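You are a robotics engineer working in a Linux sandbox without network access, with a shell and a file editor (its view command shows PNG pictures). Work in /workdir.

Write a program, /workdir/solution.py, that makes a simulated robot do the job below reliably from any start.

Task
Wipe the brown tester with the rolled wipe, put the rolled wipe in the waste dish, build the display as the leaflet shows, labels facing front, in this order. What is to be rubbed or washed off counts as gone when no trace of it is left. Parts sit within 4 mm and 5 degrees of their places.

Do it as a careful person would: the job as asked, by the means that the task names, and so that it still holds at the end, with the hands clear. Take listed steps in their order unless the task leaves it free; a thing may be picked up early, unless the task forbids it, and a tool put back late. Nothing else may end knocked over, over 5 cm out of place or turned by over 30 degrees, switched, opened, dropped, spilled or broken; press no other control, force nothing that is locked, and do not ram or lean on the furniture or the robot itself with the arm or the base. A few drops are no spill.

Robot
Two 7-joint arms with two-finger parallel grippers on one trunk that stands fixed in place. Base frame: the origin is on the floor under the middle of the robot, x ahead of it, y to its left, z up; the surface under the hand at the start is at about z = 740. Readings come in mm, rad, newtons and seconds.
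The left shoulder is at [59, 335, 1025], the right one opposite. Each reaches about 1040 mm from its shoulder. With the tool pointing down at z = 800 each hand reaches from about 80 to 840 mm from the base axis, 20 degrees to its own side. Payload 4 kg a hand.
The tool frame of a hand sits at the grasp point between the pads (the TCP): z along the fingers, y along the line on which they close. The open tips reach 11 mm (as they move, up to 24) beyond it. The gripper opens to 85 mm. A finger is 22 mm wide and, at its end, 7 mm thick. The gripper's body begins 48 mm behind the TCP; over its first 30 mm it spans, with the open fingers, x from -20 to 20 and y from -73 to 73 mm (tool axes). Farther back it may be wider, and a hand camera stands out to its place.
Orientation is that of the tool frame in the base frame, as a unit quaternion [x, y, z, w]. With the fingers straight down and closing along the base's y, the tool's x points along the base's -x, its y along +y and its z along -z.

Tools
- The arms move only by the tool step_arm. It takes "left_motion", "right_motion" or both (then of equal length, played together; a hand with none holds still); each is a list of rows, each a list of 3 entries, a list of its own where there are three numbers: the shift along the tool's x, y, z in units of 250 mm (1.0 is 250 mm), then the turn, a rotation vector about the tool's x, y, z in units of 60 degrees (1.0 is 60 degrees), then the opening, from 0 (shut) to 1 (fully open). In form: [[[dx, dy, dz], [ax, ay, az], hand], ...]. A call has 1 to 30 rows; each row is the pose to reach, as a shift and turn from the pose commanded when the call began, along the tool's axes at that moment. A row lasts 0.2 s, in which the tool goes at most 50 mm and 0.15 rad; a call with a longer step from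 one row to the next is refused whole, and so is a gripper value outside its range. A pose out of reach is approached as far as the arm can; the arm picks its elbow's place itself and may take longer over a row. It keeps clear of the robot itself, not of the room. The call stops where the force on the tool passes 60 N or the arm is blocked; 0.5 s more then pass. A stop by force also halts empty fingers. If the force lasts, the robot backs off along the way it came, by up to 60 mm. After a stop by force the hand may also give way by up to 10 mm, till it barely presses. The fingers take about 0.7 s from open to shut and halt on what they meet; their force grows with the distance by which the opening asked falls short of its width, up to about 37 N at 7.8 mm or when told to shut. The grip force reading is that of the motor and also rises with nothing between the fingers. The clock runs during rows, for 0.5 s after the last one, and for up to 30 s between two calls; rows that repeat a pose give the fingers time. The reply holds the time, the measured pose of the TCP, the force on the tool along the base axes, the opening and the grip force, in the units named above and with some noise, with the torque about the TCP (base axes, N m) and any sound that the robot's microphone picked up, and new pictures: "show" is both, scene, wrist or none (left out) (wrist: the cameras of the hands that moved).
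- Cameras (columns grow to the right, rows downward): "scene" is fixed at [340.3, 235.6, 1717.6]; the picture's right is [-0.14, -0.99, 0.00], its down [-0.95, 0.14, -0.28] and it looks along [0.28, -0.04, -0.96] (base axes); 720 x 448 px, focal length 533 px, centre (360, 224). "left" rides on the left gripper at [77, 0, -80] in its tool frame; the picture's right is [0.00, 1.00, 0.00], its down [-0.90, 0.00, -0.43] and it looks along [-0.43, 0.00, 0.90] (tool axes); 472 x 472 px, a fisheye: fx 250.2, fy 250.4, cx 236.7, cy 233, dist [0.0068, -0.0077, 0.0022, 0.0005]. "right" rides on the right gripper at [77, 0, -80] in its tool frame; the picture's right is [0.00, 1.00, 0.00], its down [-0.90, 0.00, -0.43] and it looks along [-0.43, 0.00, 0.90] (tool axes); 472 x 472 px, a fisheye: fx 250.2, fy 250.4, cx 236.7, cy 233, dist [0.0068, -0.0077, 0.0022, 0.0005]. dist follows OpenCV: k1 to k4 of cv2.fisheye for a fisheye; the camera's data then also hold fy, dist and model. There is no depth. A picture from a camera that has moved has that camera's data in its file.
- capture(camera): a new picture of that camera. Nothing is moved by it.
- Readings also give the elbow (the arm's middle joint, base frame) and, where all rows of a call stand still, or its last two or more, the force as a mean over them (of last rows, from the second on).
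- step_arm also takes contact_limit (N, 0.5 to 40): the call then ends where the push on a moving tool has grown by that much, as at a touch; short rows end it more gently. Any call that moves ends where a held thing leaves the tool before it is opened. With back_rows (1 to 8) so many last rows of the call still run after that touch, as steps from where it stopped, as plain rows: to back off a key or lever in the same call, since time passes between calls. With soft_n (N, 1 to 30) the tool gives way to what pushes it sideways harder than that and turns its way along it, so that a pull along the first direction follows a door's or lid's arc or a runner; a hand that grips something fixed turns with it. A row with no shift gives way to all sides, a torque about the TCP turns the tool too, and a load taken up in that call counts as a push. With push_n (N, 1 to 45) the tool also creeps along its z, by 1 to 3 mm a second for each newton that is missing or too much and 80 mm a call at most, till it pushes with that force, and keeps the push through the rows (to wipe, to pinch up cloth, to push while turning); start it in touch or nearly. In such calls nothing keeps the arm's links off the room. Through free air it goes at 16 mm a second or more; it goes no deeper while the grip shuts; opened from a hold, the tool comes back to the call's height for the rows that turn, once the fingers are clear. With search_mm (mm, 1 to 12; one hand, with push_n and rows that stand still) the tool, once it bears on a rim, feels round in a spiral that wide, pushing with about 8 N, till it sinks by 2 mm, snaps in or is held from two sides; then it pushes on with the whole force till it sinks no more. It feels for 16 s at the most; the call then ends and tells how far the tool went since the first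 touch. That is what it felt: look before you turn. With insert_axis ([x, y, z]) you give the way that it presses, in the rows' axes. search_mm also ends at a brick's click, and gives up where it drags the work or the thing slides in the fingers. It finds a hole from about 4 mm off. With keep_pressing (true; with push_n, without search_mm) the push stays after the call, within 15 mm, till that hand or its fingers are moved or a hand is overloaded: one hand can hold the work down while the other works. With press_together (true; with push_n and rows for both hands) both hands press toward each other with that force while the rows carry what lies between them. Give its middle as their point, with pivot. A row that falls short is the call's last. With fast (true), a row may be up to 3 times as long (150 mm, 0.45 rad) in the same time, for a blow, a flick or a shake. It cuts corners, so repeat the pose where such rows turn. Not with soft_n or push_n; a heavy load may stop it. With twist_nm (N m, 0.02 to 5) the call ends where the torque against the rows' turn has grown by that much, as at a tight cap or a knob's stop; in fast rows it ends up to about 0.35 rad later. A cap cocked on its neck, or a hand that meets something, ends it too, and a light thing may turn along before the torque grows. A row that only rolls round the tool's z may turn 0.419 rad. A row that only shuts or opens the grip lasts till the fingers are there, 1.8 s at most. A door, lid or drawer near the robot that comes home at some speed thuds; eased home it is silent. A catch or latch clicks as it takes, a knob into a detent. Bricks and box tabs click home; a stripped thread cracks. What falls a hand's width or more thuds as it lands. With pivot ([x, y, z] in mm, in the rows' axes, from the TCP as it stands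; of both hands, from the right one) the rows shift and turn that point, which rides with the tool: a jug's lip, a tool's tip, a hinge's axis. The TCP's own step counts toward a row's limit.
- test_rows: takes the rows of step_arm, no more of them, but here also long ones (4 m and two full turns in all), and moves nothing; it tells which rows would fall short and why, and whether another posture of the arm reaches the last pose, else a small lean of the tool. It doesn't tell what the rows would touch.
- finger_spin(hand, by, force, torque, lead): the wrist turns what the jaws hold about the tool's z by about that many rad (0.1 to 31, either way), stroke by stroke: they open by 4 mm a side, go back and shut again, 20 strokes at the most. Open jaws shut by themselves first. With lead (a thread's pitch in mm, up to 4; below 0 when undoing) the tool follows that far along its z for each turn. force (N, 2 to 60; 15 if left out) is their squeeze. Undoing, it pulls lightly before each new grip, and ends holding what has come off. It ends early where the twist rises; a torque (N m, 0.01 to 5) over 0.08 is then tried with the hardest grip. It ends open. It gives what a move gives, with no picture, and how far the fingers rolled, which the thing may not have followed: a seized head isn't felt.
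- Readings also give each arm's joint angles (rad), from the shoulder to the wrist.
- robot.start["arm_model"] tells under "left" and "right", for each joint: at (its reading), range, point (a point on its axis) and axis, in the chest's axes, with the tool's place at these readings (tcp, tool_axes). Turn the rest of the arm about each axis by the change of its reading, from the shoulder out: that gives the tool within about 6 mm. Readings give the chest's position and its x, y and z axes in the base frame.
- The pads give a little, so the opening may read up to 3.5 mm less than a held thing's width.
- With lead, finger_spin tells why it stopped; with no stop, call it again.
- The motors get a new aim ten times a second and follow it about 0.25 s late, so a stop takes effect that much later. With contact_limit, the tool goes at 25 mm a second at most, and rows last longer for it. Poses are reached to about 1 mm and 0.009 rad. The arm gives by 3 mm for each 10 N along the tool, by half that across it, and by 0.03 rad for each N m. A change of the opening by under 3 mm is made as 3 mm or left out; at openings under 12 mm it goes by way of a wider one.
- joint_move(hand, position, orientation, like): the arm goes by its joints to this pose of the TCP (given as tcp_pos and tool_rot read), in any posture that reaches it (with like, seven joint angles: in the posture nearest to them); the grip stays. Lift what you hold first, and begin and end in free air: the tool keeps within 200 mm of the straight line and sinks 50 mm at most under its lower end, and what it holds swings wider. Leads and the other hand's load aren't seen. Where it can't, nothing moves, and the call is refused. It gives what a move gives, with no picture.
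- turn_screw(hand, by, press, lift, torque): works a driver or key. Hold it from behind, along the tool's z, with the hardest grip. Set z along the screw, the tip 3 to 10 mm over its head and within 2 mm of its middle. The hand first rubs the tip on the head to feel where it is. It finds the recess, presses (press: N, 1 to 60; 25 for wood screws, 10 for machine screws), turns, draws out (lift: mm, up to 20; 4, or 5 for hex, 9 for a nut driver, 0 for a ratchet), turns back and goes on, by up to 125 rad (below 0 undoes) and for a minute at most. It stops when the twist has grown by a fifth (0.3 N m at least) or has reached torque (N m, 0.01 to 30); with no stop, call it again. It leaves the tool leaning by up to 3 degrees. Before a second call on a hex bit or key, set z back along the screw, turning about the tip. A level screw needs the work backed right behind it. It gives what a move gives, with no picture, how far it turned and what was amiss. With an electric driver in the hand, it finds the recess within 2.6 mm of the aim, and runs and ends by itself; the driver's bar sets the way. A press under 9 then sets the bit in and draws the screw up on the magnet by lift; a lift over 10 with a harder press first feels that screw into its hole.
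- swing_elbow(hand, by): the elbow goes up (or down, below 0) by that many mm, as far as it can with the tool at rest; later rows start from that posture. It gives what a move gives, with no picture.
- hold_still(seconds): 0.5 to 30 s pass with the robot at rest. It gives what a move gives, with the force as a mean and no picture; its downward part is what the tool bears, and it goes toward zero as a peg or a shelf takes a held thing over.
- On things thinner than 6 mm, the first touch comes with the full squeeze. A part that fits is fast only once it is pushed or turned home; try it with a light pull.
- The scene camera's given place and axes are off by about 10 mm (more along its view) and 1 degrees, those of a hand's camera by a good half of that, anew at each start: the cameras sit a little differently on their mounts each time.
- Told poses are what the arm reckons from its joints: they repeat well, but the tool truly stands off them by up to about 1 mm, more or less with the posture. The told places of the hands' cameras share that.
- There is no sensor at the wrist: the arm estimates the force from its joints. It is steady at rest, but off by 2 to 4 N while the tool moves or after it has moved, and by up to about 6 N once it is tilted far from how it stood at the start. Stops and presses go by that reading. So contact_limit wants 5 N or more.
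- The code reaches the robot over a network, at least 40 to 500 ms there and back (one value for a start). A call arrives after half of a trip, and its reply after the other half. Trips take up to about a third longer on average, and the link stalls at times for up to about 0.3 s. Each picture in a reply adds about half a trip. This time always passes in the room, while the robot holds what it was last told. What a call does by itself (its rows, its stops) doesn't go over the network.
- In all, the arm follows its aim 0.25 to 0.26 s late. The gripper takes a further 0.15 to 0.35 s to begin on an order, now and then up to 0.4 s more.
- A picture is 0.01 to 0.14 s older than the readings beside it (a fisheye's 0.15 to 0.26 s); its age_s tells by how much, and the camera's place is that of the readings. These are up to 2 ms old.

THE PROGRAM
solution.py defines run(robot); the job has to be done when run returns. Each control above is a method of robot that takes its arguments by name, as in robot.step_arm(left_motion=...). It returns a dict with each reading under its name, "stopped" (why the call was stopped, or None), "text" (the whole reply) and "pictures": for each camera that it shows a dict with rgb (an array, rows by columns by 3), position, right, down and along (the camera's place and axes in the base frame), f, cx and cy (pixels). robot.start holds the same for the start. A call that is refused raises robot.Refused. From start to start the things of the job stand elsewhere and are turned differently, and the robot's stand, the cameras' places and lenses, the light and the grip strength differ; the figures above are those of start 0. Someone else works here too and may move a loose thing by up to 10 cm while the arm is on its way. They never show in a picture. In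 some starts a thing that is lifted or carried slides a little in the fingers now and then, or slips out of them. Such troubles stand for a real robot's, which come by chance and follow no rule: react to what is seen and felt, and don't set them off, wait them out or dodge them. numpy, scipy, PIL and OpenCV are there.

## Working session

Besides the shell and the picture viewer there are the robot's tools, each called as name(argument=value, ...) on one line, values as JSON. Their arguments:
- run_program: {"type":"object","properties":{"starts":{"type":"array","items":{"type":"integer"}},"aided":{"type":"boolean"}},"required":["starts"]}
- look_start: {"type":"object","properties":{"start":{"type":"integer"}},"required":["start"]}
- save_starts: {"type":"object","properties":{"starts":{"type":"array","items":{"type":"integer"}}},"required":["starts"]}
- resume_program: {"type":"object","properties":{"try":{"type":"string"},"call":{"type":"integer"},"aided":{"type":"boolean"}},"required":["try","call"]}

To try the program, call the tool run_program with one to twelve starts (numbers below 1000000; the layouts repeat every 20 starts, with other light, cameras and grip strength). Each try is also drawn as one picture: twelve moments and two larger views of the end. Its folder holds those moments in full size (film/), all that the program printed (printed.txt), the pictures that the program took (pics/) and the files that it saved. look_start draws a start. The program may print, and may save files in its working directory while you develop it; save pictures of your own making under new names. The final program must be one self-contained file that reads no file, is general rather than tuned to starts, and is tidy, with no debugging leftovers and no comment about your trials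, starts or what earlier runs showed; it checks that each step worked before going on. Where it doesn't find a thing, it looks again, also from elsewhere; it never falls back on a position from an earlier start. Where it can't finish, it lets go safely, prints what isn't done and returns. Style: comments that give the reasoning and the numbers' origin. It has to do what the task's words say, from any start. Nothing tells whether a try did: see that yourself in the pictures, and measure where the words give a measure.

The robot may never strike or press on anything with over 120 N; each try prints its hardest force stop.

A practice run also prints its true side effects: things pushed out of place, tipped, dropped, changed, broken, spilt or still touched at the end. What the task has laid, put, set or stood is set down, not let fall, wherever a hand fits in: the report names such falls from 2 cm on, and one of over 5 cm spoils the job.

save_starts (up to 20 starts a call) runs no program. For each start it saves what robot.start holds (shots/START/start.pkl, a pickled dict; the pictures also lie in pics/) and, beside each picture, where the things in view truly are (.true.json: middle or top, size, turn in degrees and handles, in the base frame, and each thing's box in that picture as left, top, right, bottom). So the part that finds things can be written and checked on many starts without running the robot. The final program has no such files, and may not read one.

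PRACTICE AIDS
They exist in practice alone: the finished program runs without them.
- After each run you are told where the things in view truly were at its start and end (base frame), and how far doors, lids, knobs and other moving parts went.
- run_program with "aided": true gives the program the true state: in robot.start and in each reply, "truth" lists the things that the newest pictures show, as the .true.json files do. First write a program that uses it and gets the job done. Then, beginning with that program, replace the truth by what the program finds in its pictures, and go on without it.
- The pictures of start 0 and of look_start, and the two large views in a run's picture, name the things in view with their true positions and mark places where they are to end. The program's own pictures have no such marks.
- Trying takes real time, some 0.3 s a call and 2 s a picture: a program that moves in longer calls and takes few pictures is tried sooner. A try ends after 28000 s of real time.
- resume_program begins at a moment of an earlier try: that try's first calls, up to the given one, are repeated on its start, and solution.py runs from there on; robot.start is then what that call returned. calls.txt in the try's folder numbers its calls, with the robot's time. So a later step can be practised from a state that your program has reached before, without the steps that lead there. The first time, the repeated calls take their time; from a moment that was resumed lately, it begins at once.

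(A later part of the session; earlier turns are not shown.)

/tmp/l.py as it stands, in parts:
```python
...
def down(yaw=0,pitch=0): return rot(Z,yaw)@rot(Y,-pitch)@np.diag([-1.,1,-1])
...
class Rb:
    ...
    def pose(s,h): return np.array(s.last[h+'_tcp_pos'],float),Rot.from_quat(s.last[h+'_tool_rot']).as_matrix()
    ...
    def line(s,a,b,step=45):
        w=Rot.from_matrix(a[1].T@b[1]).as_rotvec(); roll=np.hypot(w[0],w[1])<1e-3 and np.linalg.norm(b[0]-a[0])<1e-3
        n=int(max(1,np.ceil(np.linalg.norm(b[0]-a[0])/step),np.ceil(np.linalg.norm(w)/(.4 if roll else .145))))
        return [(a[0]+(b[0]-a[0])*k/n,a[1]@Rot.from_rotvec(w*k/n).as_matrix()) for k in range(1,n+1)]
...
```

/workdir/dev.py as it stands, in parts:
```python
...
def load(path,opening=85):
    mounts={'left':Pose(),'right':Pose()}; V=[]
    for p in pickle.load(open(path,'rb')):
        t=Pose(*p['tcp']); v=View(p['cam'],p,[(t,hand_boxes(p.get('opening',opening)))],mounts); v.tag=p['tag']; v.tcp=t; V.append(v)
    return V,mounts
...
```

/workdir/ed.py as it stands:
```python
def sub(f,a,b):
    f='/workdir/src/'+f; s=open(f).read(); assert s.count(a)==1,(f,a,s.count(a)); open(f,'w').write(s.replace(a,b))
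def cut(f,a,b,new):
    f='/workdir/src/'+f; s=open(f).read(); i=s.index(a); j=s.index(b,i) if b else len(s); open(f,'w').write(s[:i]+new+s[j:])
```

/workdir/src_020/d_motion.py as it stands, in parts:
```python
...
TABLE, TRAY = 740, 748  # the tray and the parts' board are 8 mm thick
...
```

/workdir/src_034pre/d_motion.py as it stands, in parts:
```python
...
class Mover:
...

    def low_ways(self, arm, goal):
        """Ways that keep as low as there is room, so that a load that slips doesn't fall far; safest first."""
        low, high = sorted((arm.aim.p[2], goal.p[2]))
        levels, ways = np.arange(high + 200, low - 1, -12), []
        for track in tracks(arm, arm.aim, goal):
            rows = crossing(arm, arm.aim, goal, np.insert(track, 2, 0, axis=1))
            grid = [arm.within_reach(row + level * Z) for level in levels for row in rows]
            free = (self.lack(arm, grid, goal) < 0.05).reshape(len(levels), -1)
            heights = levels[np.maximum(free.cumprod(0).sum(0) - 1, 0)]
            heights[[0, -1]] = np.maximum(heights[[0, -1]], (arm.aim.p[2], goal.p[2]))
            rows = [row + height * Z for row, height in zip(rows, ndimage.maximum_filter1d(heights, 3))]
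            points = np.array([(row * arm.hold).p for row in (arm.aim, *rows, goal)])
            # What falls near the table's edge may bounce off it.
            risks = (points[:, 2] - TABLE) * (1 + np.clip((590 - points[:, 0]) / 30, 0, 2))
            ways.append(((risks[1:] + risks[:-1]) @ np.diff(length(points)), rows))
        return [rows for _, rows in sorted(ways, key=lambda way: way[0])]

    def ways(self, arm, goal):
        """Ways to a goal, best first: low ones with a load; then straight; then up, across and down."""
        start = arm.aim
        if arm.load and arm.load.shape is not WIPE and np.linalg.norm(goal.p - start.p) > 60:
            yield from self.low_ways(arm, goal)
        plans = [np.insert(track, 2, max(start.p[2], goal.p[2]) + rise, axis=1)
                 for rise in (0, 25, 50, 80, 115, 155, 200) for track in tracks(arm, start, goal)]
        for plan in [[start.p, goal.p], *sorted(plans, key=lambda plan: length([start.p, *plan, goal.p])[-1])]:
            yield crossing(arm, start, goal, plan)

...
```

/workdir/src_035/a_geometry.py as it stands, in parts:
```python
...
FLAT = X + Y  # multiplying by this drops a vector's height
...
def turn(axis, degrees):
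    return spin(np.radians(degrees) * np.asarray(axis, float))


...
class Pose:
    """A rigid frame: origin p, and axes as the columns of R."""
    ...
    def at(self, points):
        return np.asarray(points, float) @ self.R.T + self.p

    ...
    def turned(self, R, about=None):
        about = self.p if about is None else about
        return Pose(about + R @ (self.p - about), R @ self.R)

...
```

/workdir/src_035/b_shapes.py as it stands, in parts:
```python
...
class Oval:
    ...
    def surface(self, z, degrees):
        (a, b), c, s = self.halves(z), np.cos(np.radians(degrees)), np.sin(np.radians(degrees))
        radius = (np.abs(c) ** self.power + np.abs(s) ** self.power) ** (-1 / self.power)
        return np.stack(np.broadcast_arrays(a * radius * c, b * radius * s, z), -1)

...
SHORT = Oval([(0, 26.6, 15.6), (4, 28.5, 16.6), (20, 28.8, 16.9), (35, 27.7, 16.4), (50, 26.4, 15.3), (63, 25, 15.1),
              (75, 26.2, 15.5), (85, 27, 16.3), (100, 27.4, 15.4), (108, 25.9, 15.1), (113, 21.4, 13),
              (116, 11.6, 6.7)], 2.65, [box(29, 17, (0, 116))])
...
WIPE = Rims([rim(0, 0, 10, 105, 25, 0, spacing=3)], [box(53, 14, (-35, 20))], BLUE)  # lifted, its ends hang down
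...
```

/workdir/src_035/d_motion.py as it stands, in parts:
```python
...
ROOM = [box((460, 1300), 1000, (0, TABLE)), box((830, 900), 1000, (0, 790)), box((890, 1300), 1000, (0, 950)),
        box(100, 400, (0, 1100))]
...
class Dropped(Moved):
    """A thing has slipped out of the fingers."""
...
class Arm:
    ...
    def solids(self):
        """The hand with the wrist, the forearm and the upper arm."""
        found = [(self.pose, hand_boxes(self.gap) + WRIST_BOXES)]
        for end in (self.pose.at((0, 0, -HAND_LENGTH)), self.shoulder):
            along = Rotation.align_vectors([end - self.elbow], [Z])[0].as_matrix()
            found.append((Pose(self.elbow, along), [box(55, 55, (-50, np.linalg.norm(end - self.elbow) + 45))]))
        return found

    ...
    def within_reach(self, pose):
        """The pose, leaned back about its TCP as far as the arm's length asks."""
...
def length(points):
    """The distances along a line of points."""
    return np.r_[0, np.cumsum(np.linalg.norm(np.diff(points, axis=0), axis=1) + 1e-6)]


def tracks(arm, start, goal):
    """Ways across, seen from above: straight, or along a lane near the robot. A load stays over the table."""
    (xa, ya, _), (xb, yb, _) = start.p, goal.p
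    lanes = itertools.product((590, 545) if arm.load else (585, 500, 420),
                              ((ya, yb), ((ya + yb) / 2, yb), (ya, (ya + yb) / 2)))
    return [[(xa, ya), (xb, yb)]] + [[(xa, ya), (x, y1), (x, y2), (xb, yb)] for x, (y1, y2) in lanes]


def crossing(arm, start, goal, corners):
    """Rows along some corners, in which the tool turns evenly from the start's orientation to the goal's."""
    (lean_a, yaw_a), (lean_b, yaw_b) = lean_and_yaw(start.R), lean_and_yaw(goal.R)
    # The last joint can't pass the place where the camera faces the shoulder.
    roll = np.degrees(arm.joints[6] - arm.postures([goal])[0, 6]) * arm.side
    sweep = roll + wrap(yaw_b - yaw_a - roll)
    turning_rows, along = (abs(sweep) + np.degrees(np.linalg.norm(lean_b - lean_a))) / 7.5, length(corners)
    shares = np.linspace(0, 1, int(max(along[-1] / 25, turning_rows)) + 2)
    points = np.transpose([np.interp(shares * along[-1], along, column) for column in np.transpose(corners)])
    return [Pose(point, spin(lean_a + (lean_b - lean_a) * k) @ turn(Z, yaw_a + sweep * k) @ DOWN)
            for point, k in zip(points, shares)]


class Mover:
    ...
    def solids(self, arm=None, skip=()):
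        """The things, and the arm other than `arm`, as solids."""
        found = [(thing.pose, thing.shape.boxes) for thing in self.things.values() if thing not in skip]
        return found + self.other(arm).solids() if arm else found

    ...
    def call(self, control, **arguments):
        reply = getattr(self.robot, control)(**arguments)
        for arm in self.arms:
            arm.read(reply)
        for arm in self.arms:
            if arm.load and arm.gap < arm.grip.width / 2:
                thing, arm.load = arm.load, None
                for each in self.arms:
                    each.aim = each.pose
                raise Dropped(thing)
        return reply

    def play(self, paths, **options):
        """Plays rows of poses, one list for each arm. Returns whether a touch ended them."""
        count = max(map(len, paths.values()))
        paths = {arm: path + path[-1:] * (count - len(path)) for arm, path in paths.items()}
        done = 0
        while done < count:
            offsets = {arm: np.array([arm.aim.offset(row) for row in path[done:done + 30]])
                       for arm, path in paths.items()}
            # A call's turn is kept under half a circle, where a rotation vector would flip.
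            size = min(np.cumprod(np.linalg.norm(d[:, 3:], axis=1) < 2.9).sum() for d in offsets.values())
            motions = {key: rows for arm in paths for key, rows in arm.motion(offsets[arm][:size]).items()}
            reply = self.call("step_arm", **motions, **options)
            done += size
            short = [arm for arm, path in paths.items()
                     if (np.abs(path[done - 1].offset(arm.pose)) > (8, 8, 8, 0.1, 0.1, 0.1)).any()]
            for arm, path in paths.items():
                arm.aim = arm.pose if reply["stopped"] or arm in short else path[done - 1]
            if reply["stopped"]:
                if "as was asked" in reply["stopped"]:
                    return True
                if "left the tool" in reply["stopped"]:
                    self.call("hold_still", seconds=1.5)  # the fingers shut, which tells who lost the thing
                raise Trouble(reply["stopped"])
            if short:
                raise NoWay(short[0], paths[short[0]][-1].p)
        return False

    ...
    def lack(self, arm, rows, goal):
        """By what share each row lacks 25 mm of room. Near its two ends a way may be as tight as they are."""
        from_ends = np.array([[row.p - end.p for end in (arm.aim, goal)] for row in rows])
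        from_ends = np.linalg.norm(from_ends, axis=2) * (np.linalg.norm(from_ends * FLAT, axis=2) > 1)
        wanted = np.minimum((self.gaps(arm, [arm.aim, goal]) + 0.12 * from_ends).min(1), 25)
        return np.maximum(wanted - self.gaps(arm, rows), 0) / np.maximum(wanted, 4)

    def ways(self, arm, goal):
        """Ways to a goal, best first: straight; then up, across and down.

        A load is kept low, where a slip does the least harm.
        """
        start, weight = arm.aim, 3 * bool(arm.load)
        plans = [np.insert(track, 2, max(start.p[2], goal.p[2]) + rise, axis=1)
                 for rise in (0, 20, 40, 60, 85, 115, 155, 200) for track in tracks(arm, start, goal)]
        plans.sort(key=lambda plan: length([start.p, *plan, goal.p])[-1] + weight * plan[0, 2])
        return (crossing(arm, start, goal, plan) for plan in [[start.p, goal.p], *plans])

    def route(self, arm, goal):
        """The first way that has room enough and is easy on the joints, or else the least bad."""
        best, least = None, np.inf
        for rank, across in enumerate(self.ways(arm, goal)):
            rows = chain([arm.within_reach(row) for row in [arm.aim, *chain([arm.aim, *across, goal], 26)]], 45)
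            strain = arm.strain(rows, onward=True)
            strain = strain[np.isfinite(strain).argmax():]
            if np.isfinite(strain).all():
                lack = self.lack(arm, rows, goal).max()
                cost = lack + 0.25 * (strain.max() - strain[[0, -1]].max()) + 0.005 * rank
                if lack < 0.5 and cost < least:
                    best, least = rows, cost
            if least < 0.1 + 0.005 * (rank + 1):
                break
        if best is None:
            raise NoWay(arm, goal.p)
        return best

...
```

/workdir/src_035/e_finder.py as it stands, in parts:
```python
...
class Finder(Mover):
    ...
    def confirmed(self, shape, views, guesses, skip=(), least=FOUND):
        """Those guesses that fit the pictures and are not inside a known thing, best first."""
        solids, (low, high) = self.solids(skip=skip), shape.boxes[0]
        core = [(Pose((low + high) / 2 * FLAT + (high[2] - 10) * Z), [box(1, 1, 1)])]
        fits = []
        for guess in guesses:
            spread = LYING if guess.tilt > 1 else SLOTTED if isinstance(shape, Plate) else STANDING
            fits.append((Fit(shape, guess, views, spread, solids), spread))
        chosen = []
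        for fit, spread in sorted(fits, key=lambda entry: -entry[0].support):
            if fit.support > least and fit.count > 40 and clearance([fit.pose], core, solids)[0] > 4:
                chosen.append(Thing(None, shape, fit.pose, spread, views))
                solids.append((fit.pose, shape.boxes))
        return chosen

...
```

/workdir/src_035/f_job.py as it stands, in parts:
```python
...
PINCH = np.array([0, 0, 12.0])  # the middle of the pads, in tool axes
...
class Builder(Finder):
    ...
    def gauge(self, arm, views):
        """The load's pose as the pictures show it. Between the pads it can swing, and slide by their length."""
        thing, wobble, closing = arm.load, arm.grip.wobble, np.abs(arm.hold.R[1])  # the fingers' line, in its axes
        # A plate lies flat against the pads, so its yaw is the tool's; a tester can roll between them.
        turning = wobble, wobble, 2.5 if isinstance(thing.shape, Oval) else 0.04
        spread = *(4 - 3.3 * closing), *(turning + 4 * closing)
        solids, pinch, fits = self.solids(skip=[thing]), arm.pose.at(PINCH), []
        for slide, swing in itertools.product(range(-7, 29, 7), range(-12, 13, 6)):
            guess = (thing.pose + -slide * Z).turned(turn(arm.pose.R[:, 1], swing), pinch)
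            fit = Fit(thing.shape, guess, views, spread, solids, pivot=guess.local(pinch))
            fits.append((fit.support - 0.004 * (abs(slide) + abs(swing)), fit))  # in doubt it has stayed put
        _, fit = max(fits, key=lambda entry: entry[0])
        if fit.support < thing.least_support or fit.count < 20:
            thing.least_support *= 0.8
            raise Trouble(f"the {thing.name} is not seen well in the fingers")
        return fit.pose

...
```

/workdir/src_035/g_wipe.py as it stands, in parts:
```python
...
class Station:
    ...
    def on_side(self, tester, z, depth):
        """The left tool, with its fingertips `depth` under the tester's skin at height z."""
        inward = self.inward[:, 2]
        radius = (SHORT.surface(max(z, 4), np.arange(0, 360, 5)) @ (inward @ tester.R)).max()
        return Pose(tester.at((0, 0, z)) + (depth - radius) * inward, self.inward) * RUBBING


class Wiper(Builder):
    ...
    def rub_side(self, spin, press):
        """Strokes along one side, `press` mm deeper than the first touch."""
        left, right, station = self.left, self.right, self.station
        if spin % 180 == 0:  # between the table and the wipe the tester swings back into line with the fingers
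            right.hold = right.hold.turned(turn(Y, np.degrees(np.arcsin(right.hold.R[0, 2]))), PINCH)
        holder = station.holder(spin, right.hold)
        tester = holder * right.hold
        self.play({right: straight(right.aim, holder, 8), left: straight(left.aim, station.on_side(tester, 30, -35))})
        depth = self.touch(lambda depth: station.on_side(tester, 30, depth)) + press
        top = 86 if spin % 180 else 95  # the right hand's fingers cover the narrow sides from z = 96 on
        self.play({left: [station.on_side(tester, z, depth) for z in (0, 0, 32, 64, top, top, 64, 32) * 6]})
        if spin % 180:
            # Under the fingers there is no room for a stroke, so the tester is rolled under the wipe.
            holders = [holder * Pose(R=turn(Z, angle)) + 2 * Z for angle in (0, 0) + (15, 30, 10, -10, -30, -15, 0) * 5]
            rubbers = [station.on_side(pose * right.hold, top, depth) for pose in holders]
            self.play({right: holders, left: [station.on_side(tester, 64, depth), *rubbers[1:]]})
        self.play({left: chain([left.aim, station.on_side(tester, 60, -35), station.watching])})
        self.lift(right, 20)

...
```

```bash
cd /workdir; python3 - <<'E'
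from ed import *
cut('d_motion.py','    def ways(self','    def route(self','''    def low_ways(self, arm, goal):
        """Ways that keep a load as low as there is room, so that it can't fall far; lowest first."""
        low, high = sorted((arm.aim.p[2], goal.p[2]))
        levels, ways = np.arange(high + 200, low - 1, -12), []
        for track in tracks(arm, arm.aim, goal):
            rows = crossing(arm, arm.aim, goal, np.insert(track, 2, 0, axis=1))
            grid = [arm.within_reach(row + level * Z) for level in levels for row in rows]
            free = (self.lack(arm, grid, goal) < 0.05).reshape(len(levels), -1)
            heights = levels[np.maximum(free.cumprod(0).sum(0) - 1, 0)]
            heights[[0, -1]] = np.maximum(heights[[0, -1]], (arm.aim.p[2], goal.p[2]))
            rows = [row + height * Z for row, height in zip(rows, ndimage.maximum_filter1d(heights, 3))]
            points = np.array([(row * arm.hold).p for row in (arm.aim, *rows, goal)])
            ways.append(((points[1:, 2] - TABLE) ** 2 @ np.diff(length(points)), rows))
        return [rows for _, rows in sorted(ways, key=lambda way: way[0])]

    def ways(self, arm, goal):
        """Ways to a goal, best first: low ones with a load; then straight; then up, across and down."""
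        start = arm.aim
        if arm.load and arm.load.shape is not WIPE and np.linalg.norm(goal.p - start.p) > 60:
            yield from self.low_ways(arm, goal)
        plans = [np.insert(track, 2, max(start.p[2], goal.p[2]) + rise, axis=1)
                 for rise in (0, 25, 50, 80, 115, 155, 200) for track in tracks(arm, start, goal)]
        for plan in [[start.p, goal.p], *sorted(plans, key=lambda plan: length([start.p, *plan, goal.p])[-1])]:
            yield crossing(arm, start, goal, plan)

''')
cut('d_motion.py','def tracks(','def crossing(','''def tracks(arm, start, goal):
    """Ways across, seen from above: straight, or along a lane near the robot.

    A load's lane is a tester's height away from the table's edge, so that what falls stays on the table.
    """
    (xa, ya, _), (xb, yb, _) = start.p, goal.p
    lanes = itertools.product((600,) if arm.load else (585, 500, 420),
                              ((ya, yb), ((ya + yb) / 2, yb), (ya, (ya + yb) / 2)))
    return [[(xa, ya), (xb, yb)]] + [[(xa, ya), (x, y1), (x, y2), (xb, yb)] for x, (y1, y2) in lanes]


''')
sub('d_motion.py','''            for arm, path in paths.items():
                arm.aim = arm.pose if reply["stopped"] or arm in short else path[done - 1]
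            if reply["stopped"]:
''','''            for arm, path in paths.items():
                arm.aim = arm.pose if arm in short else path[done - 1]
            if reply["stopped"]:
                self.halt()
''')
sub('d_motion.py','''                for each in self.arms:
                    each.aim = each.pose
                raise Dropped(thing)
        return reply
''','''                self.halt()
                raise Dropped(thing)
        return reply

    def halt(self):
        """Any stop makes both arms take their measured pose as the commanded one."""
        for arm in self.arms:
            arm.aim = arm.pose
''')
sub('g_wipe.py','''        radius = (SHORT.surface(max(z, 4), np.arange(0, 360, 5)) @ (inward @ tester.R)).max()''','''        radius = (SHORT.surface(max(z, 4), np.arange(0, 360, 5)) * FLAT @ (inward @ tester.R)).max()''')
sub('g_wipe.py','''            holders = [holder * Pose(R=turn(Z, angle)) + 2 * Z for angle in (0, 0) + (15, 30, 10, -10, -30, -15, 0) * 5]
''','''            angles = (0, 0) + (15, 30, 10, -10, -30, -15, 0) * 5
            holders = [holder * Pose(R=turn(Z, angle)) + 4 * Z for angle in angles]  # its foot clear of the table
''')
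sub('f_job.py','''        solids, pinch, fits = self.solids(skip=[thing]), arm.pose.at(PINCH), []
        for slide, swing in itertools.product(range(-7, 29, 7), range(-12, 13, 6)):
            guess = (thing.pose + -slide * Z).turned(turn(arm.pose.R[:, 1], swing), pinch)
''','''        solids, pinch, line, fits = self.solids(skip=[thing]), arm.pose.at(PINCH), arm.pose.R[:, 1], []
        downhill = line[2] * line - Z
        for slide, swing in itertools.product(range(-7, 29, 7), range(-12, 13, 6)):
            guess = (thing.pose + slide * downhill).turned(turn(line, swing), pinch)
''')
sub('e_finder.py','''        solids, (low, high) = self.solids(skip=skip), shape.boxes[0]
''','''        solids, (low, high) = [(Pose(), ROOM[1:]), *self.solids(skip=skip)], shape.boxes[0]
''')
E
./mk.sh; (python3 dry.py 0 2 5 9 1 3 > /tmp/d1.txt &  python3 dry.py 11 13 16 18 15 19 > /tmp/d2.txt; wait); cat /tmp/d1.txt /tmp/d2.txt | sed -E 's/fir.*rai:[^ ]* //'; python3 dryw.py 0 2 5 9 11 13
```

```text
2169 solution.py
0 pin:R0>stop/0.0h152/28 pin:L12/0.1h96/28 tea:L24/1.7h166/19 ora:R12/0.7h166/17 bro:L12/0.3h207/45 gre:R12/0.7h214/23 | t 659 calls 267 pics 81 cpu 7 
2 pin:R12/0.2h166/37 tea:R12/0.6h166/22 ora:R12/0.6h166/22 bro:R12/0.1h213/25 gre:R24/1.1h213/20 | t 600 calls 247 pics 75 cpu 4 
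5 pin:L36/2.3h166/36 tea:L24/0.9h166/25 ora:L36/1.5h167/27 bro:L12/0.2h213/25 gre:L24/1.1h213/21 | t 614 calls 248 pics 75 cpu 5 
9 pin:R24/0.9h166/35 tea:R12/1.1h166/26 ora:R12/0.6h166/22 bro:L12/0.2h213/25 gre:R12/0.8h213/21 | t 584 calls 240 pics 75 cpu 5 
1 pin:R36/1.6h166/40 tea:R12>stop/0.1h163/20 tea:L12/0.6h167/34 ora:R12/0.7h166/17 bro:L12/0.1h165/25 gre:R12/0.9h214/21 | t 645 calls 265 pics 81 cpu 7 
3 pin:R12/0.1h166/34 tea:R12/1.4h166/23 ora:R12/0.6h166/19 bro:R12/0.1h213/24 gre:R24/1.1h213/21 | t 599 calls 246 pics 75 cpu 5 
11 pin:R24/0.6h166/35 tea:R12/0.6h166/25 ora:R12/0.6h166/22 bro:R24/0.5h213/25 gre:R24/1.1h213/21 | t 600 calls 246 pics 75 cpu 6 
13 pin:R0>stop/0.3h152/25 pin:L12/0.1h96/28 tea:R24/1.3h166/24 ora:R12/0.7h166/24 bro:L12/0.2h213/25 gre:R12/0.7h214/21 | t 650 calls 262 pics 81 cpu 7 
16 pin:R24/0.8h167/35 tea:R12/1.1h166/26 ora:R12/0.6h166/22 bro:L12/0.1h213/25 gre:R24/1.1h213/20 | t 603 calls 245 pics 75 cpu 6 
18 pin:R12/0.1h166/36 tea:R12/0.6h166/25 ora:R12/0.6h166/21 bro:R12/0.1h213/25 gre:R12/1.0h213/21 | t 591 calls 245 pics 75 cpu 5 
15 pin:L36/1.5h166/34 tea:R12>stop/0.3h163/20 tea:L12/0.6h167/34 ora:R12/0.7h166/19 bro:L12/0.1h213/29 gre:R12/0.7h214/22 | t 648 calls 266 pics 81 cpu 8 
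19 pin:R12/0.1h166/35 tea:R0/2.5h167/26 ora:R12/0.6h166/21 bro:R12/0.1h213/25 gre:R24/1.1h213/21 | t 583 calls 243 pics 75 cpu 5 
0 bro:L0/0.0h56/0 wi54/1.3 [y110 b59 c2.5]h46/0 z748 y-90 | t 412 cloth 201 cpu 2 {}
2 bro:R0/0.0h56/0 wi42/0.7 [y120 b45 c2.5]h46/0 z748 y-90 | t 406 cloth 202 cpu 2 {}
5 bro:L0/0.0h56/0 wi42/0.7 [y120 b59 c2.3]h46/0 z748 y-90 | t 414 cloth 201 cpu 1 {}
9 bro:R0/0.0h80/5 wi42/0.7 [y120 b59 c2.3]h46/0 z748 y-90 | t 404 cloth 203 cpu 1 {}
11 bro:R0/0.0h56/0 wi30/0.6 [y110 b59 c2.5]h46/0 z748 y-90 | t 406 cloth 203 cpu 2 {}
13 bro:L0/0.0h56/0 wi30/0.4 [y110 b59 c2.5]h46/0 z748 y-90 | t 426 cloth 202 cpu 2 {}
```

```bash
cd /workdir; ls; wc -l src/*.py; cat mk.sh
```

```text
__pycache__
ba.py
crop.py
dev.py
dry.py
dryw.py
ed.py
exp.py
exp_wipe.py
fake.py
geo.py
kin.py
lg.sh
lib0.py
lib1.py
mk.sh
mkres.py
mos.py
pics
runs
sh.sh
shots
solution.py
src
src_020
src_023
src_025
src_027pre
src_034pre
src_035
start0
t1.py
t10.py
t11.py
t12.py
t13.py
t14.py
t15.py
t16.py
t17.py
t18.py
t19.py
t2.py
t20.py
t21.py
t22.py
t23.py
t24.py
t25.py
t26.py
t27.py
t28.py
t29.py
t3.py
t30.py
t31.py
t32.py
t33.py
t34.py
t35.py
t36.py
t37.py
t38.py
t39.py
t4.py
t40.py
t41.py
t42.py
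t43.py
t44.py
t45.py
t46.py
t47.py
t48.py
t49.py
t5.py
t50.py
t51.py
t52.py
t53.py
t54.py
t55.py
t56.py
t57.py
t58.py
t59.py
t6.py
t60.py
t61.py
t62.py
t63.py
t64.py
t65.py
t66.py
t67.py
t68.py
t69.py
t7.py
t70.py
t71.py
t8.py
t9.py
tr.py
v
   145 src/a_geometry.py
   186 src/b_shapes.py
   325 src/c_vision.py
   407 src/d_motion.py
   299 src/e_finder.py
   460 src/f_job.py
   249 src/g_wipe.py
    18 src/h_run.py
    80 src/z_debug.py
  2169 total
#!/bin/bash
# mk.sh [final] : joins src into solution.py
cd /workdir; if [ "$1" = final ]; then cat src/[a-h]_*.py > solution.py; else cat src/[a-h]_*.py src/z_debug.py $@ > solution.py; fi; python3 -m py_compile solution.py && wc -l solution.py
```

```bash
cd /workdir; cat src/d_motion.py
```

```text
# ---------------------------------------------------------------------------
# Motion. Link lengths, shoulders and joint limits are those of arm_model.
# ---------------------------------------------------------------------------

UPPER_ARM, FOREARM, HAND_LENGTH = 420.8, 314.4, 309.5
FULL_STRETCH = UPPER_ARM + FOREARM - 6
JOINT_LIMITS = np.array([3.054, 2.199, 3.054, 2.53, 3.054, 2.042, 3.054])
CAMERA_AT = np.array([77.0, 0, -80])
DOWN = np.diag([1.0, -1, -1])  # fingers down, camera on the +x side
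# The table, the leaflet, which leans away from x = 835 on, and the robot's own chest.
ROOM = [box((460, 1300), 1000, (0, TABLE)), box((830, 900), 1000, (0, 790)), box((890, 1300), 1000, (0, 950)),
        box(100, 400, (0, 1100))]


class Trouble(Exception):
    """A step went wrong in a way that another try may mend."""


class NoWay(Trouble):
    """No free way leads an arm to a pose."""

    def __init__(self, arm, point):
        super().__init__(f"the {arm.name} arm has no free way to {point.round()}")
        self.arm = arm


class Moved(Trouble):
    """A thing is not where it was."""

    def __init__(self, thing, words="is not where it was"):
        super().__init__(f"the {thing.name} {words}")
        self.thing = thing


class Dropped(Moved):
    """A thing has slipped out of the fingers."""


class NoGrip(Moved):
    """No grip gets at a thing as it now is."""

    def __init__(self, thing):
        super().__init__(thing, "can't be gripped")


class Thing:
    """Something on the table. `spread` is how freely it stands (see Fit)."""

    def __init__(self, name, shape, pose, spread, views=()):
        self.name, self.shape, self.pose, self.spread = name, shape, pose, spread
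        self.views = list(views)  # the pictures that show it where it now is
        self.least_support = 0.32  # one close picture gives 0.4 to 0.8 on the thing, under 0.3 beside it
        self.facing = 0  # for a tester: the evidence that its label is on its -y side
        self.colours = None  # a plate's, or those of a tester's body and of its cap

    @property
    def has_fallen(self):
        return self.pose.tilt > 10


class Arm:
    """One arm. All poses are in a frame common to both: as told, plus `bias`."""

    def __init__(self, name, readings):
        self.name, self.side = name, 1 if name == "left" else -1
        self.shoulder = np.array([60, 335.4 * self.side, 1024.7])
        self.bias = np.zeros(3)
        self.load = self.hold = self.grip = None  # the thing in the fingers, its pose in tool axes, the grip
        self.read(readings)
        self.aim, self.opening = self.pose, 85

    def read(self, reply):
        def own(reading):
            return np.array(reply[f"{self.name}_{reading}"], float)

        self.pose = Pose(own("tcp_pos") + self.bias, Rotation.from_quat(own("tool_rot")).as_matrix())
        self.joints, self.elbow, self.gap = own("joint angles"), own("elbow"), float(own("opening"))
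        self.force = own("ft_force")
        if self.load:
            self.load.pose = self.pose * self.hold

    def motion(self, offsets):
        """Rows for step_arm, in its units of 250 mm, 60 degrees and the full opening."""
        return {f"{self.name}_motion": [[(d[:3] / 250).tolist(), (d[3:] / np.radians(60)).tolist(),
                                         float(self.opening / 85)] for d in offsets]}

    def solids(self):
        """The hand with the wrist, the forearm and the upper arm."""
        found = [(self.pose, hand_boxes(self.gap) + WRIST_BOXES)]
        for end in (self.pose.at((0, 0, -HAND_LENGTH)), self.shoulder):
            along = Rotation.align_vectors([end - self.elbow], [Z])[0].as_matrix()
            found.append((Pose(self.elbow, along), [box(55, 55, (-50, np.linalg.norm(end - self.elbow) + 45))]))
        return found

    def body(self):
        """The hand and its load, as solids in tool axes."""
        if self.load:
            return [(Pose(), hand_boxes(self.gap) + WRIST_BOXES), (self.hold, self.load.shape.boxes)]
        return [(Pose(), hand_boxes(self.opening) + WRIST_BOXES)]

    def outward(self, point):
        return unit((point - self.shoulder) * FLAT)

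    def leaning(self, point, camera_turn, lean):
        """Fingers down at a point, with the wrist leaning back toward the shoulder."""
        outward = self.outward(point)
        return turn(np.cross(outward, Z), lean) @ turn(Z, azimuth(outward) + camera_turn) @ DOWN

    def resting(self, x, outward, z):
        """An easy pose on the arm's own side."""
        point = np.array([x, outward * self.side, z], float)
        return Pose(point, self.leaning(point, 60 * self.side, 0))

    def stretch(self, pose):
        return np.linalg.norm(pose.p - HAND_LENGTH * pose.R[:, 2] - self.shoulder)

    def within_reach(self, pose):
        """The pose, leaned back about its TCP as far as the arm's length asks."""
        for _ in range(30):
            excess = self.stretch(pose) - FULL_STRETCH
            if excess < 0.3:
                break
            pose = pose.turned(turn(unit(np.cross(self.shoulder - pose.p, pose.R[:, 2])), excess / 5.4))
        return pose

    def links(self, poses, swivel=33):
        """The axes of upper arm and forearm for each pose. The robot holds its elbow about 33 degrees outward."""
        reach = np.array([pose.at((0, 0, -HAND_LENGTH)) for pose in poses]) - self.shoulder
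        length, ahead = np.linalg.norm(reach, axis=1, keepdims=True), unit(reach)
        up = unit(Z - ahead[:, 2:] * ahead)
        out = np.cos(np.radians(swivel)) * up + self.side * np.sin(np.radians(swivel)) * np.cross(up, ahead)
        cosine = np.minimum((UPPER_ARM ** 2 - FOREARM ** 2 + length ** 2) / (2 * length * UPPER_ARM), 0.9999)
        upper = cosine * ahead + np.sqrt(1 - cosine ** 2) * out
        fore = unit(reach - UPPER_ARM * upper)
        hinge = unit(np.cross(upper, fore))
        return [np.stack([np.cross(hinge, link), hinge, link], 2) for link in (upper, fore)]

    def postures(self, poses):
        """Joint angles for each pose: shoulder and wrist are both z-y-z Euler joints."""
        def euler(M):
            return [np.arctan2(M[:, 1, 2], M[:, 0, 2]), np.arccos(np.clip(M[:, 2, 2], -1, 1)),
                    np.arctan2(M[:, 2, 1], -M[:, 2, 0])]

        upper, fore = self.links(poses)
        elbow = np.arccos((upper[:, :, 2] * fore[:, :, 2]).sum(1))
        wrist = fore.transpose(0, 2, 1) @ np.array([pose.R for pose in poses]) * (-1, -1, 1)
        angles = np.stack([*euler(upper), elbow, *euler(wrist)], 1)
        return angles * ((-1, 1, 1, 1, 1, 1, 1) if self.side > 0 else (1, 1, -1, 1, -1, 1, -1))

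    def strain(self, poses, onward=False):
        """0 for an easy pose, growing toward the joints' ends, infinite beyond them.

        With `onward` the poses are a way that starts from the joints as they stand. A way
        may come nearer to the ends than a planned pose, so that such a pose can be reached.
        """
        angles = self.postures(poses)
        if onward:
            angles = np.unwrap(np.vstack([self.joints, angles]), axis=0)[1:]
        room = np.column_stack([JOINT_LIMITS[3:] - np.abs(angles[:, 3:]), np.abs(angles[:, 5])])
        stretch = np.array([self.stretch(pose) for pose in poses])
        cost = (np.maximum(1 - room / (0.4, 0.8, 0.3, 0.9, 0.7), 0) ** 2).sum(1)
        cost += np.maximum(1 - (FULL_STRETCH - stretch) / 30, 0) ** 2
        least = np.array([0.06, 0.25, 0.08, 0.25, 0.18]) * (0.6 if onward else 1)
        return np.where((room > least).all(1) & (stretch < FULL_STRETCH + 0.5), cost, np.inf)


def straight(start, end, step=25, angle=0.14):
    """Rows from one pose to another; a row may go 50 mm and 0.15 rad at most."""
    d = start.offset(end)
    count = int(max(np.linalg.norm(d[:3]) / step, np.linalg.norm(d[3:]) / angle)) + 1
    return [start.toward(end, (k + 1) / count) for k in range(count)]


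def chain(poses, step=25):
    return [row for a, b in zip(poses, poses[1:]) for row in straight(a, b, step)]


def lean_and_yaw(R):
    """Splits an orientation into the lean from straight down and the turn about the fingers."""
    lean = unit(np.cross(R[:, 2], Z)) * np.arccos(np.clip(-R[2, 2], -1, 1))
    return lean, azimuth((spin(lean).T @ R)[:, 0])


def righting(pose, about):
    """Rows that turn a leaning tool about a point until its fingers are down."""
    return chain([pose.turned(spin(-lean_and_yaw(pose.R)[0] * k), about) for k in np.linspace(0, 1, 5)])


def length(points):
    """The distances along a line of points."""
    return np.r_[0, np.cumsum(np.linalg.norm(np.diff(points, axis=0), axis=1) + 1e-6)]


def tracks(arm, start, goal):
    """Ways across, seen from above: straight, or along a lane near the robot.

    A load's lane is a tester's height away from the table's edge, so that what falls stays on the table.
    """
    (xa, ya, _), (xb, yb, _) = start.p, goal.p
    lanes = itertools.product((600,) if arm.load else (585, 500, 420),
                              ((ya, yb), ((ya + yb) / 2, yb), (ya, (ya + yb) / 2)))
    return [[(xa, ya), (xb, yb)]] + [[(xa, ya), (x, y1), (x, y2), (xb, yb)] for x, (y1, y2) in lanes]


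def crossing(arm, start, goal, corners):
    """Rows along some corners, in which the tool turns evenly from the start's orientation to the goal's."""
    (lean_a, yaw_a), (lean_b, yaw_b) = lean_and_yaw(start.R), lean_and_yaw(goal.R)
    # The last joint can't pass the place where the camera faces the shoulder.
    roll = np.degrees(arm.joints[6] - arm.postures([goal])[0, 6]) * arm.side
    sweep = roll + wrap(yaw_b - yaw_a - roll)
    turning_rows, along = (abs(sweep) + np.degrees(np.linalg.norm(lean_b - lean_a))) / 7.5, length(corners)
    shares = np.linspace(0, 1, int(max(along[-1] / 25, turning_rows)) + 2)
    points = np.transpose([np.interp(shares * along[-1], along, column) for column in np.transpose(corners)])
    return [Pose(point, spin(lean_a + (lean_b - lean_a) * k) @ turn(Z, yaw_a + sweep * k) @ DOWN)
            for point, k in zip(points, shares)]


class Mover:
    """Moves the arms among the things that are known so far."""

    def __init__(self, robot):
        self.robot = robot
        self.left, self.right = self.arms = Arm("left", robot.start), Arm("right", robot.start)
        self.things, self.room = {}, ROOM

    def other(self, arm):
        return self.right if arm is self.left else self.left

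    def holder(self, thing):
        return next((arm for arm in self.arms if arm.load is thing), None)

    def solids(self, arm=None, skip=()):
        """The things, and the arm other than `arm`, as solids."""
        found = [(thing.pose, thing.shape.boxes) for thing in self.things.values() if thing not in skip]
        return found + self.other(arm).solids() if arm else found

    def gaps(self, arm, poses):
        return clearance(poses, arm.body(), [(Pose(), self.room), *self.solids(arm, [arm.load])])

    def call(self, control, **arguments):
        reply = getattr(self.robot, control)(**arguments)
        for arm in self.arms:
            arm.read(reply)
        for arm in self.arms:
            if arm.load and arm.gap < arm.grip.width / 2:
                thing, arm.load = arm.load, None
                self.halt()
                raise Dropped(thing)
        return reply

    def halt(self):
        """Any stop makes both arms take their measured pose as the commanded one."""
        for arm in self.arms:
            arm.aim = arm.pose

    def play(self, paths, **options):
        """Plays rows of poses, one list for each arm. Returns whether a touch ended them."""
        count = max(map(len, paths.values()))
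        paths = {arm: path + path[-1:] * (count - len(path)) for arm, path in paths.items()}
        done = 0
        while done < count:
            offsets = {arm: np.array([arm.aim.offset(row) for row in path[done:done + 30]])
                       for arm, path in paths.items()}
            # A call's turn is kept under half a circle, where a rotation vector would flip.
            size = min(np.cumprod(np.linalg.norm(d[:, 3:], axis=1) < 2.9).sum() for d in offsets.values())
            motions = {key: rows for arm in paths for key, rows in arm.motion(offsets[arm][:size]).items()}
            reply = self.call("step_arm", **motions, **options)
            done += size
            short = [arm for arm, path in paths.items()
                     if (np.abs(path[done - 1].offset(arm.pose)) > (8, 8, 8, 0.1, 0.1, 0.1)).any()]
            for arm, path in paths.items():
                arm.aim = arm.pose if arm in short else path[done - 1]
            if reply["stopped"]:
                self.halt()
                if "as was asked" in reply["stopped"]:
                    return True
                if "left the tool" in reply["stopped"]:
                    self.call("hold_still", seconds=1.5)  # the fingers shut, which tells who lost the thing
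                raise Trouble(reply["stopped"])
            if short:
                raise NoWay(short[0], paths[short[0]][-1].p)
        return False

    def move(self, arm, pose, step=25, **options):
        return self.play({arm: straight(arm.aim, pose, step) + [pose]}, **options)

    def set_opening(self, arm, opening):
        arm.opening = opening
        self.play({arm: [arm.aim]})

    def settle(self, arm, pose, step=25):
        """Goes to a pose and works off most of the mm or so by which the arm misses it."""
        for _ in range(3):
            self.move(arm, pose, step)
            if np.linalg.norm(arm.pose.at([0, 0, 60]) - pose.at([0, 0, 60])) < 0.6:
                break
            arm.aim = arm.aim.toward(arm.pose, 0.6)

    def lift(self, arm, rise, way=Z):
        rows = straight(arm.aim, arm.aim + rise * way, 15)
        self.play({arm: chain([arm.aim, *map(arm.within_reach, rows)])})

    def lack(self, arm, rows, goal):
        """By what share each row lacks 25 mm of room. Near its two ends a way may be as tight as they are."""
        from_ends = np.array([[row.p - end.p for end in (arm.aim, goal)] for row in rows])
        from_ends = np.linalg.norm(from_ends, axis=2) * (np.linalg.norm(from_ends * FLAT, axis=2) > 1)
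        wanted = np.minimum((self.gaps(arm, [arm.aim, goal]) + 0.12 * from_ends).min(1), 25)
        return np.maximum(wanted - self.gaps(arm, rows), 0) / np.maximum(wanted, 4)

    def low_ways(self, arm, goal):
        """Ways that keep a load as low as there is room, so that it can't fall far; lowest first."""
        low, high = sorted((arm.aim.p[2], goal.p[2]))
        levels, ways = np.arange(high + 200, low - 1, -12), []
        for track in tracks(arm, arm.aim, goal):
            rows = crossing(arm, arm.aim, goal, np.insert(track, 2, 0, axis=1))
            grid = [arm.within_reach(row + level * Z) for level in levels for row in rows]
            free = (self.lack(arm, grid, goal) < 0.05).reshape(len(levels), -1)
            heights = levels[np.maximum(free.cumprod(0).sum(0) - 1, 0)]
            heights[[0, -1]] = np.maximum(heights[[0, -1]], (arm.aim.p[2], goal.p[2]))
            rows = [row + height * Z for row, height in zip(rows, ndimage.maximum_filter1d(heights, 3))]
            points = np.array([(row * arm.hold).p for row in (arm.aim, *rows, goal)])
            ways.append(((points[1:, 2] - TABLE) ** 2 @ np.diff(length(points)), rows))
        return [rows for _, rows in sorted(ways, key=lambda way: way[0])]

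    def ways(self, arm, goal):
        """Ways to a goal, best first: low ones with a load; then straight; then up, across and down."""
        start = arm.aim
        if arm.load and arm.load.shape is not WIPE and np.linalg.norm(goal.p - start.p) > 60:
            yield from self.low_ways(arm, goal)
        plans = [np.insert(track, 2, max(start.p[2], goal.p[2]) + rise, axis=1)
                 for rise in (0, 25, 50, 80, 115, 155, 200) for track in tracks(arm, start, goal)]
        for plan in [[start.p, goal.p], *sorted(plans, key=lambda plan: length([start.p, *plan, goal.p])[-1])]:
            yield crossing(arm, start, goal, plan)

    def route(self, arm, goal):
        """The first way that has room enough and is easy on the joints, or else the least bad."""
        best, least = None, np.inf
        for rank, across in enumerate(self.ways(arm, goal)):
            rows = chain([arm.within_reach(row) for row in [arm.aim, *chain([arm.aim, *across, goal], 26)]], 45)
            strain = arm.strain(rows, onward=True)
            strain = strain[np.isfinite(strain).argmax():]
            if np.isfinite(strain).all():
                lack = self.lack(arm, rows, goal).max()
                cost = lack + 0.25 * (strain.max() - strain[[0, -1]].max()) + 0.005 * rank
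                if lack < 0.5 and cost < least:
                    best, least = rows, cost
            if least < 0.1 + 0.005 * (rank + 1):
                break
        if best is None:
            raise NoWay(arm, goal.p)
        return best

    def travel(self, arm, goal):
        if (np.abs(arm.aim.offset(goal)) < (4, 4, 4, 0.05, 0.05, 0.05)).all():
            self.move(arm, goal)
            return
        if arm.joints[5] < 0:  # `postures` doesn't hold for a wrist that is bent backward
            rows = righting(arm.aim, (arm.load or arm).pose.p)
            if clearance(rows, arm.body(), self.other(arm).solids()).min() < 15:
                self.park(self.other(arm))
            self.play({arm: rows})
        self.play({arm: self.route(arm, goal) + [goal]})

    def lean_into(self, arm, goal, about):
        """Comes to a pose with the fingers down first, and then leaning about a point.

        With the elbow at its highest the wrist simply bends backward. From any
        other place the elbow would swing far out and end at its joints' limits.
        """
        rows = righting(goal, about)[::-1]
        self.travel(arm, rows[0])
        if len(rows) > 6:
            self.call("swing_elbow", hand=arm.name, by=300)
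        self.play({arm: chain([*rows, goal])})

    def go_by_joints(self, arm, pose):
        """To a pose in free air, in the usual posture."""
        with contextlib.suppress(self.robot.Refused):
            self.call("joint_move", hand=arm.name, position=(pose.p - arm.bias).tolist(),
                      orientation=Rotation.from_matrix(pose.R).as_quat().tolist(),
                      like=arm.postures([pose])[0].tolist())
            arm.aim = pose

    def park(self, arm):
        """Out of the other arm's way, high over the table's front corner. Only the wipe is taken along."""
        if arm.load and arm.load.shape is not WIPE:
            return
        pose = arm.resting(560 if arm.load else 450, 520, 1010)
        if np.linalg.norm(arm.aim.p - pose.p) > 30:
            self.travel(arm, pose)
        # The elbow drifts from move to move; here there is room to bring it back.
        if not arm.load and np.abs(arm.joints - arm.postures([pose])[0]).max() > 0.4:
            self.go_by_joints(arm, pose)

    def unwind(self, arm):
        """Frees an arm that finds no way on. At z = 1130 a swinging load clears all that is on the table."""
        pose = arm.resting(520, 300, 1130)
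        with contextlib.suppress(NoWay):
            self.park(self.other(arm))
        rows = [arm.within_reach(row) for row in straight(arm.aim, arm.aim + (pose.p[2] - arm.aim.p[2]) * Z)]
        if self.gaps(arm, rows).min() > min(self.gaps(arm, [arm.aim])[0] - 2, 8):
            with contextlib.suppress(NoWay):
                self.play({arm: chain([arm.aim, *rows])})
        if arm.pose.p[2] > pose.p[2] - 60:
            self.go_by_joints(arm, pose)
```

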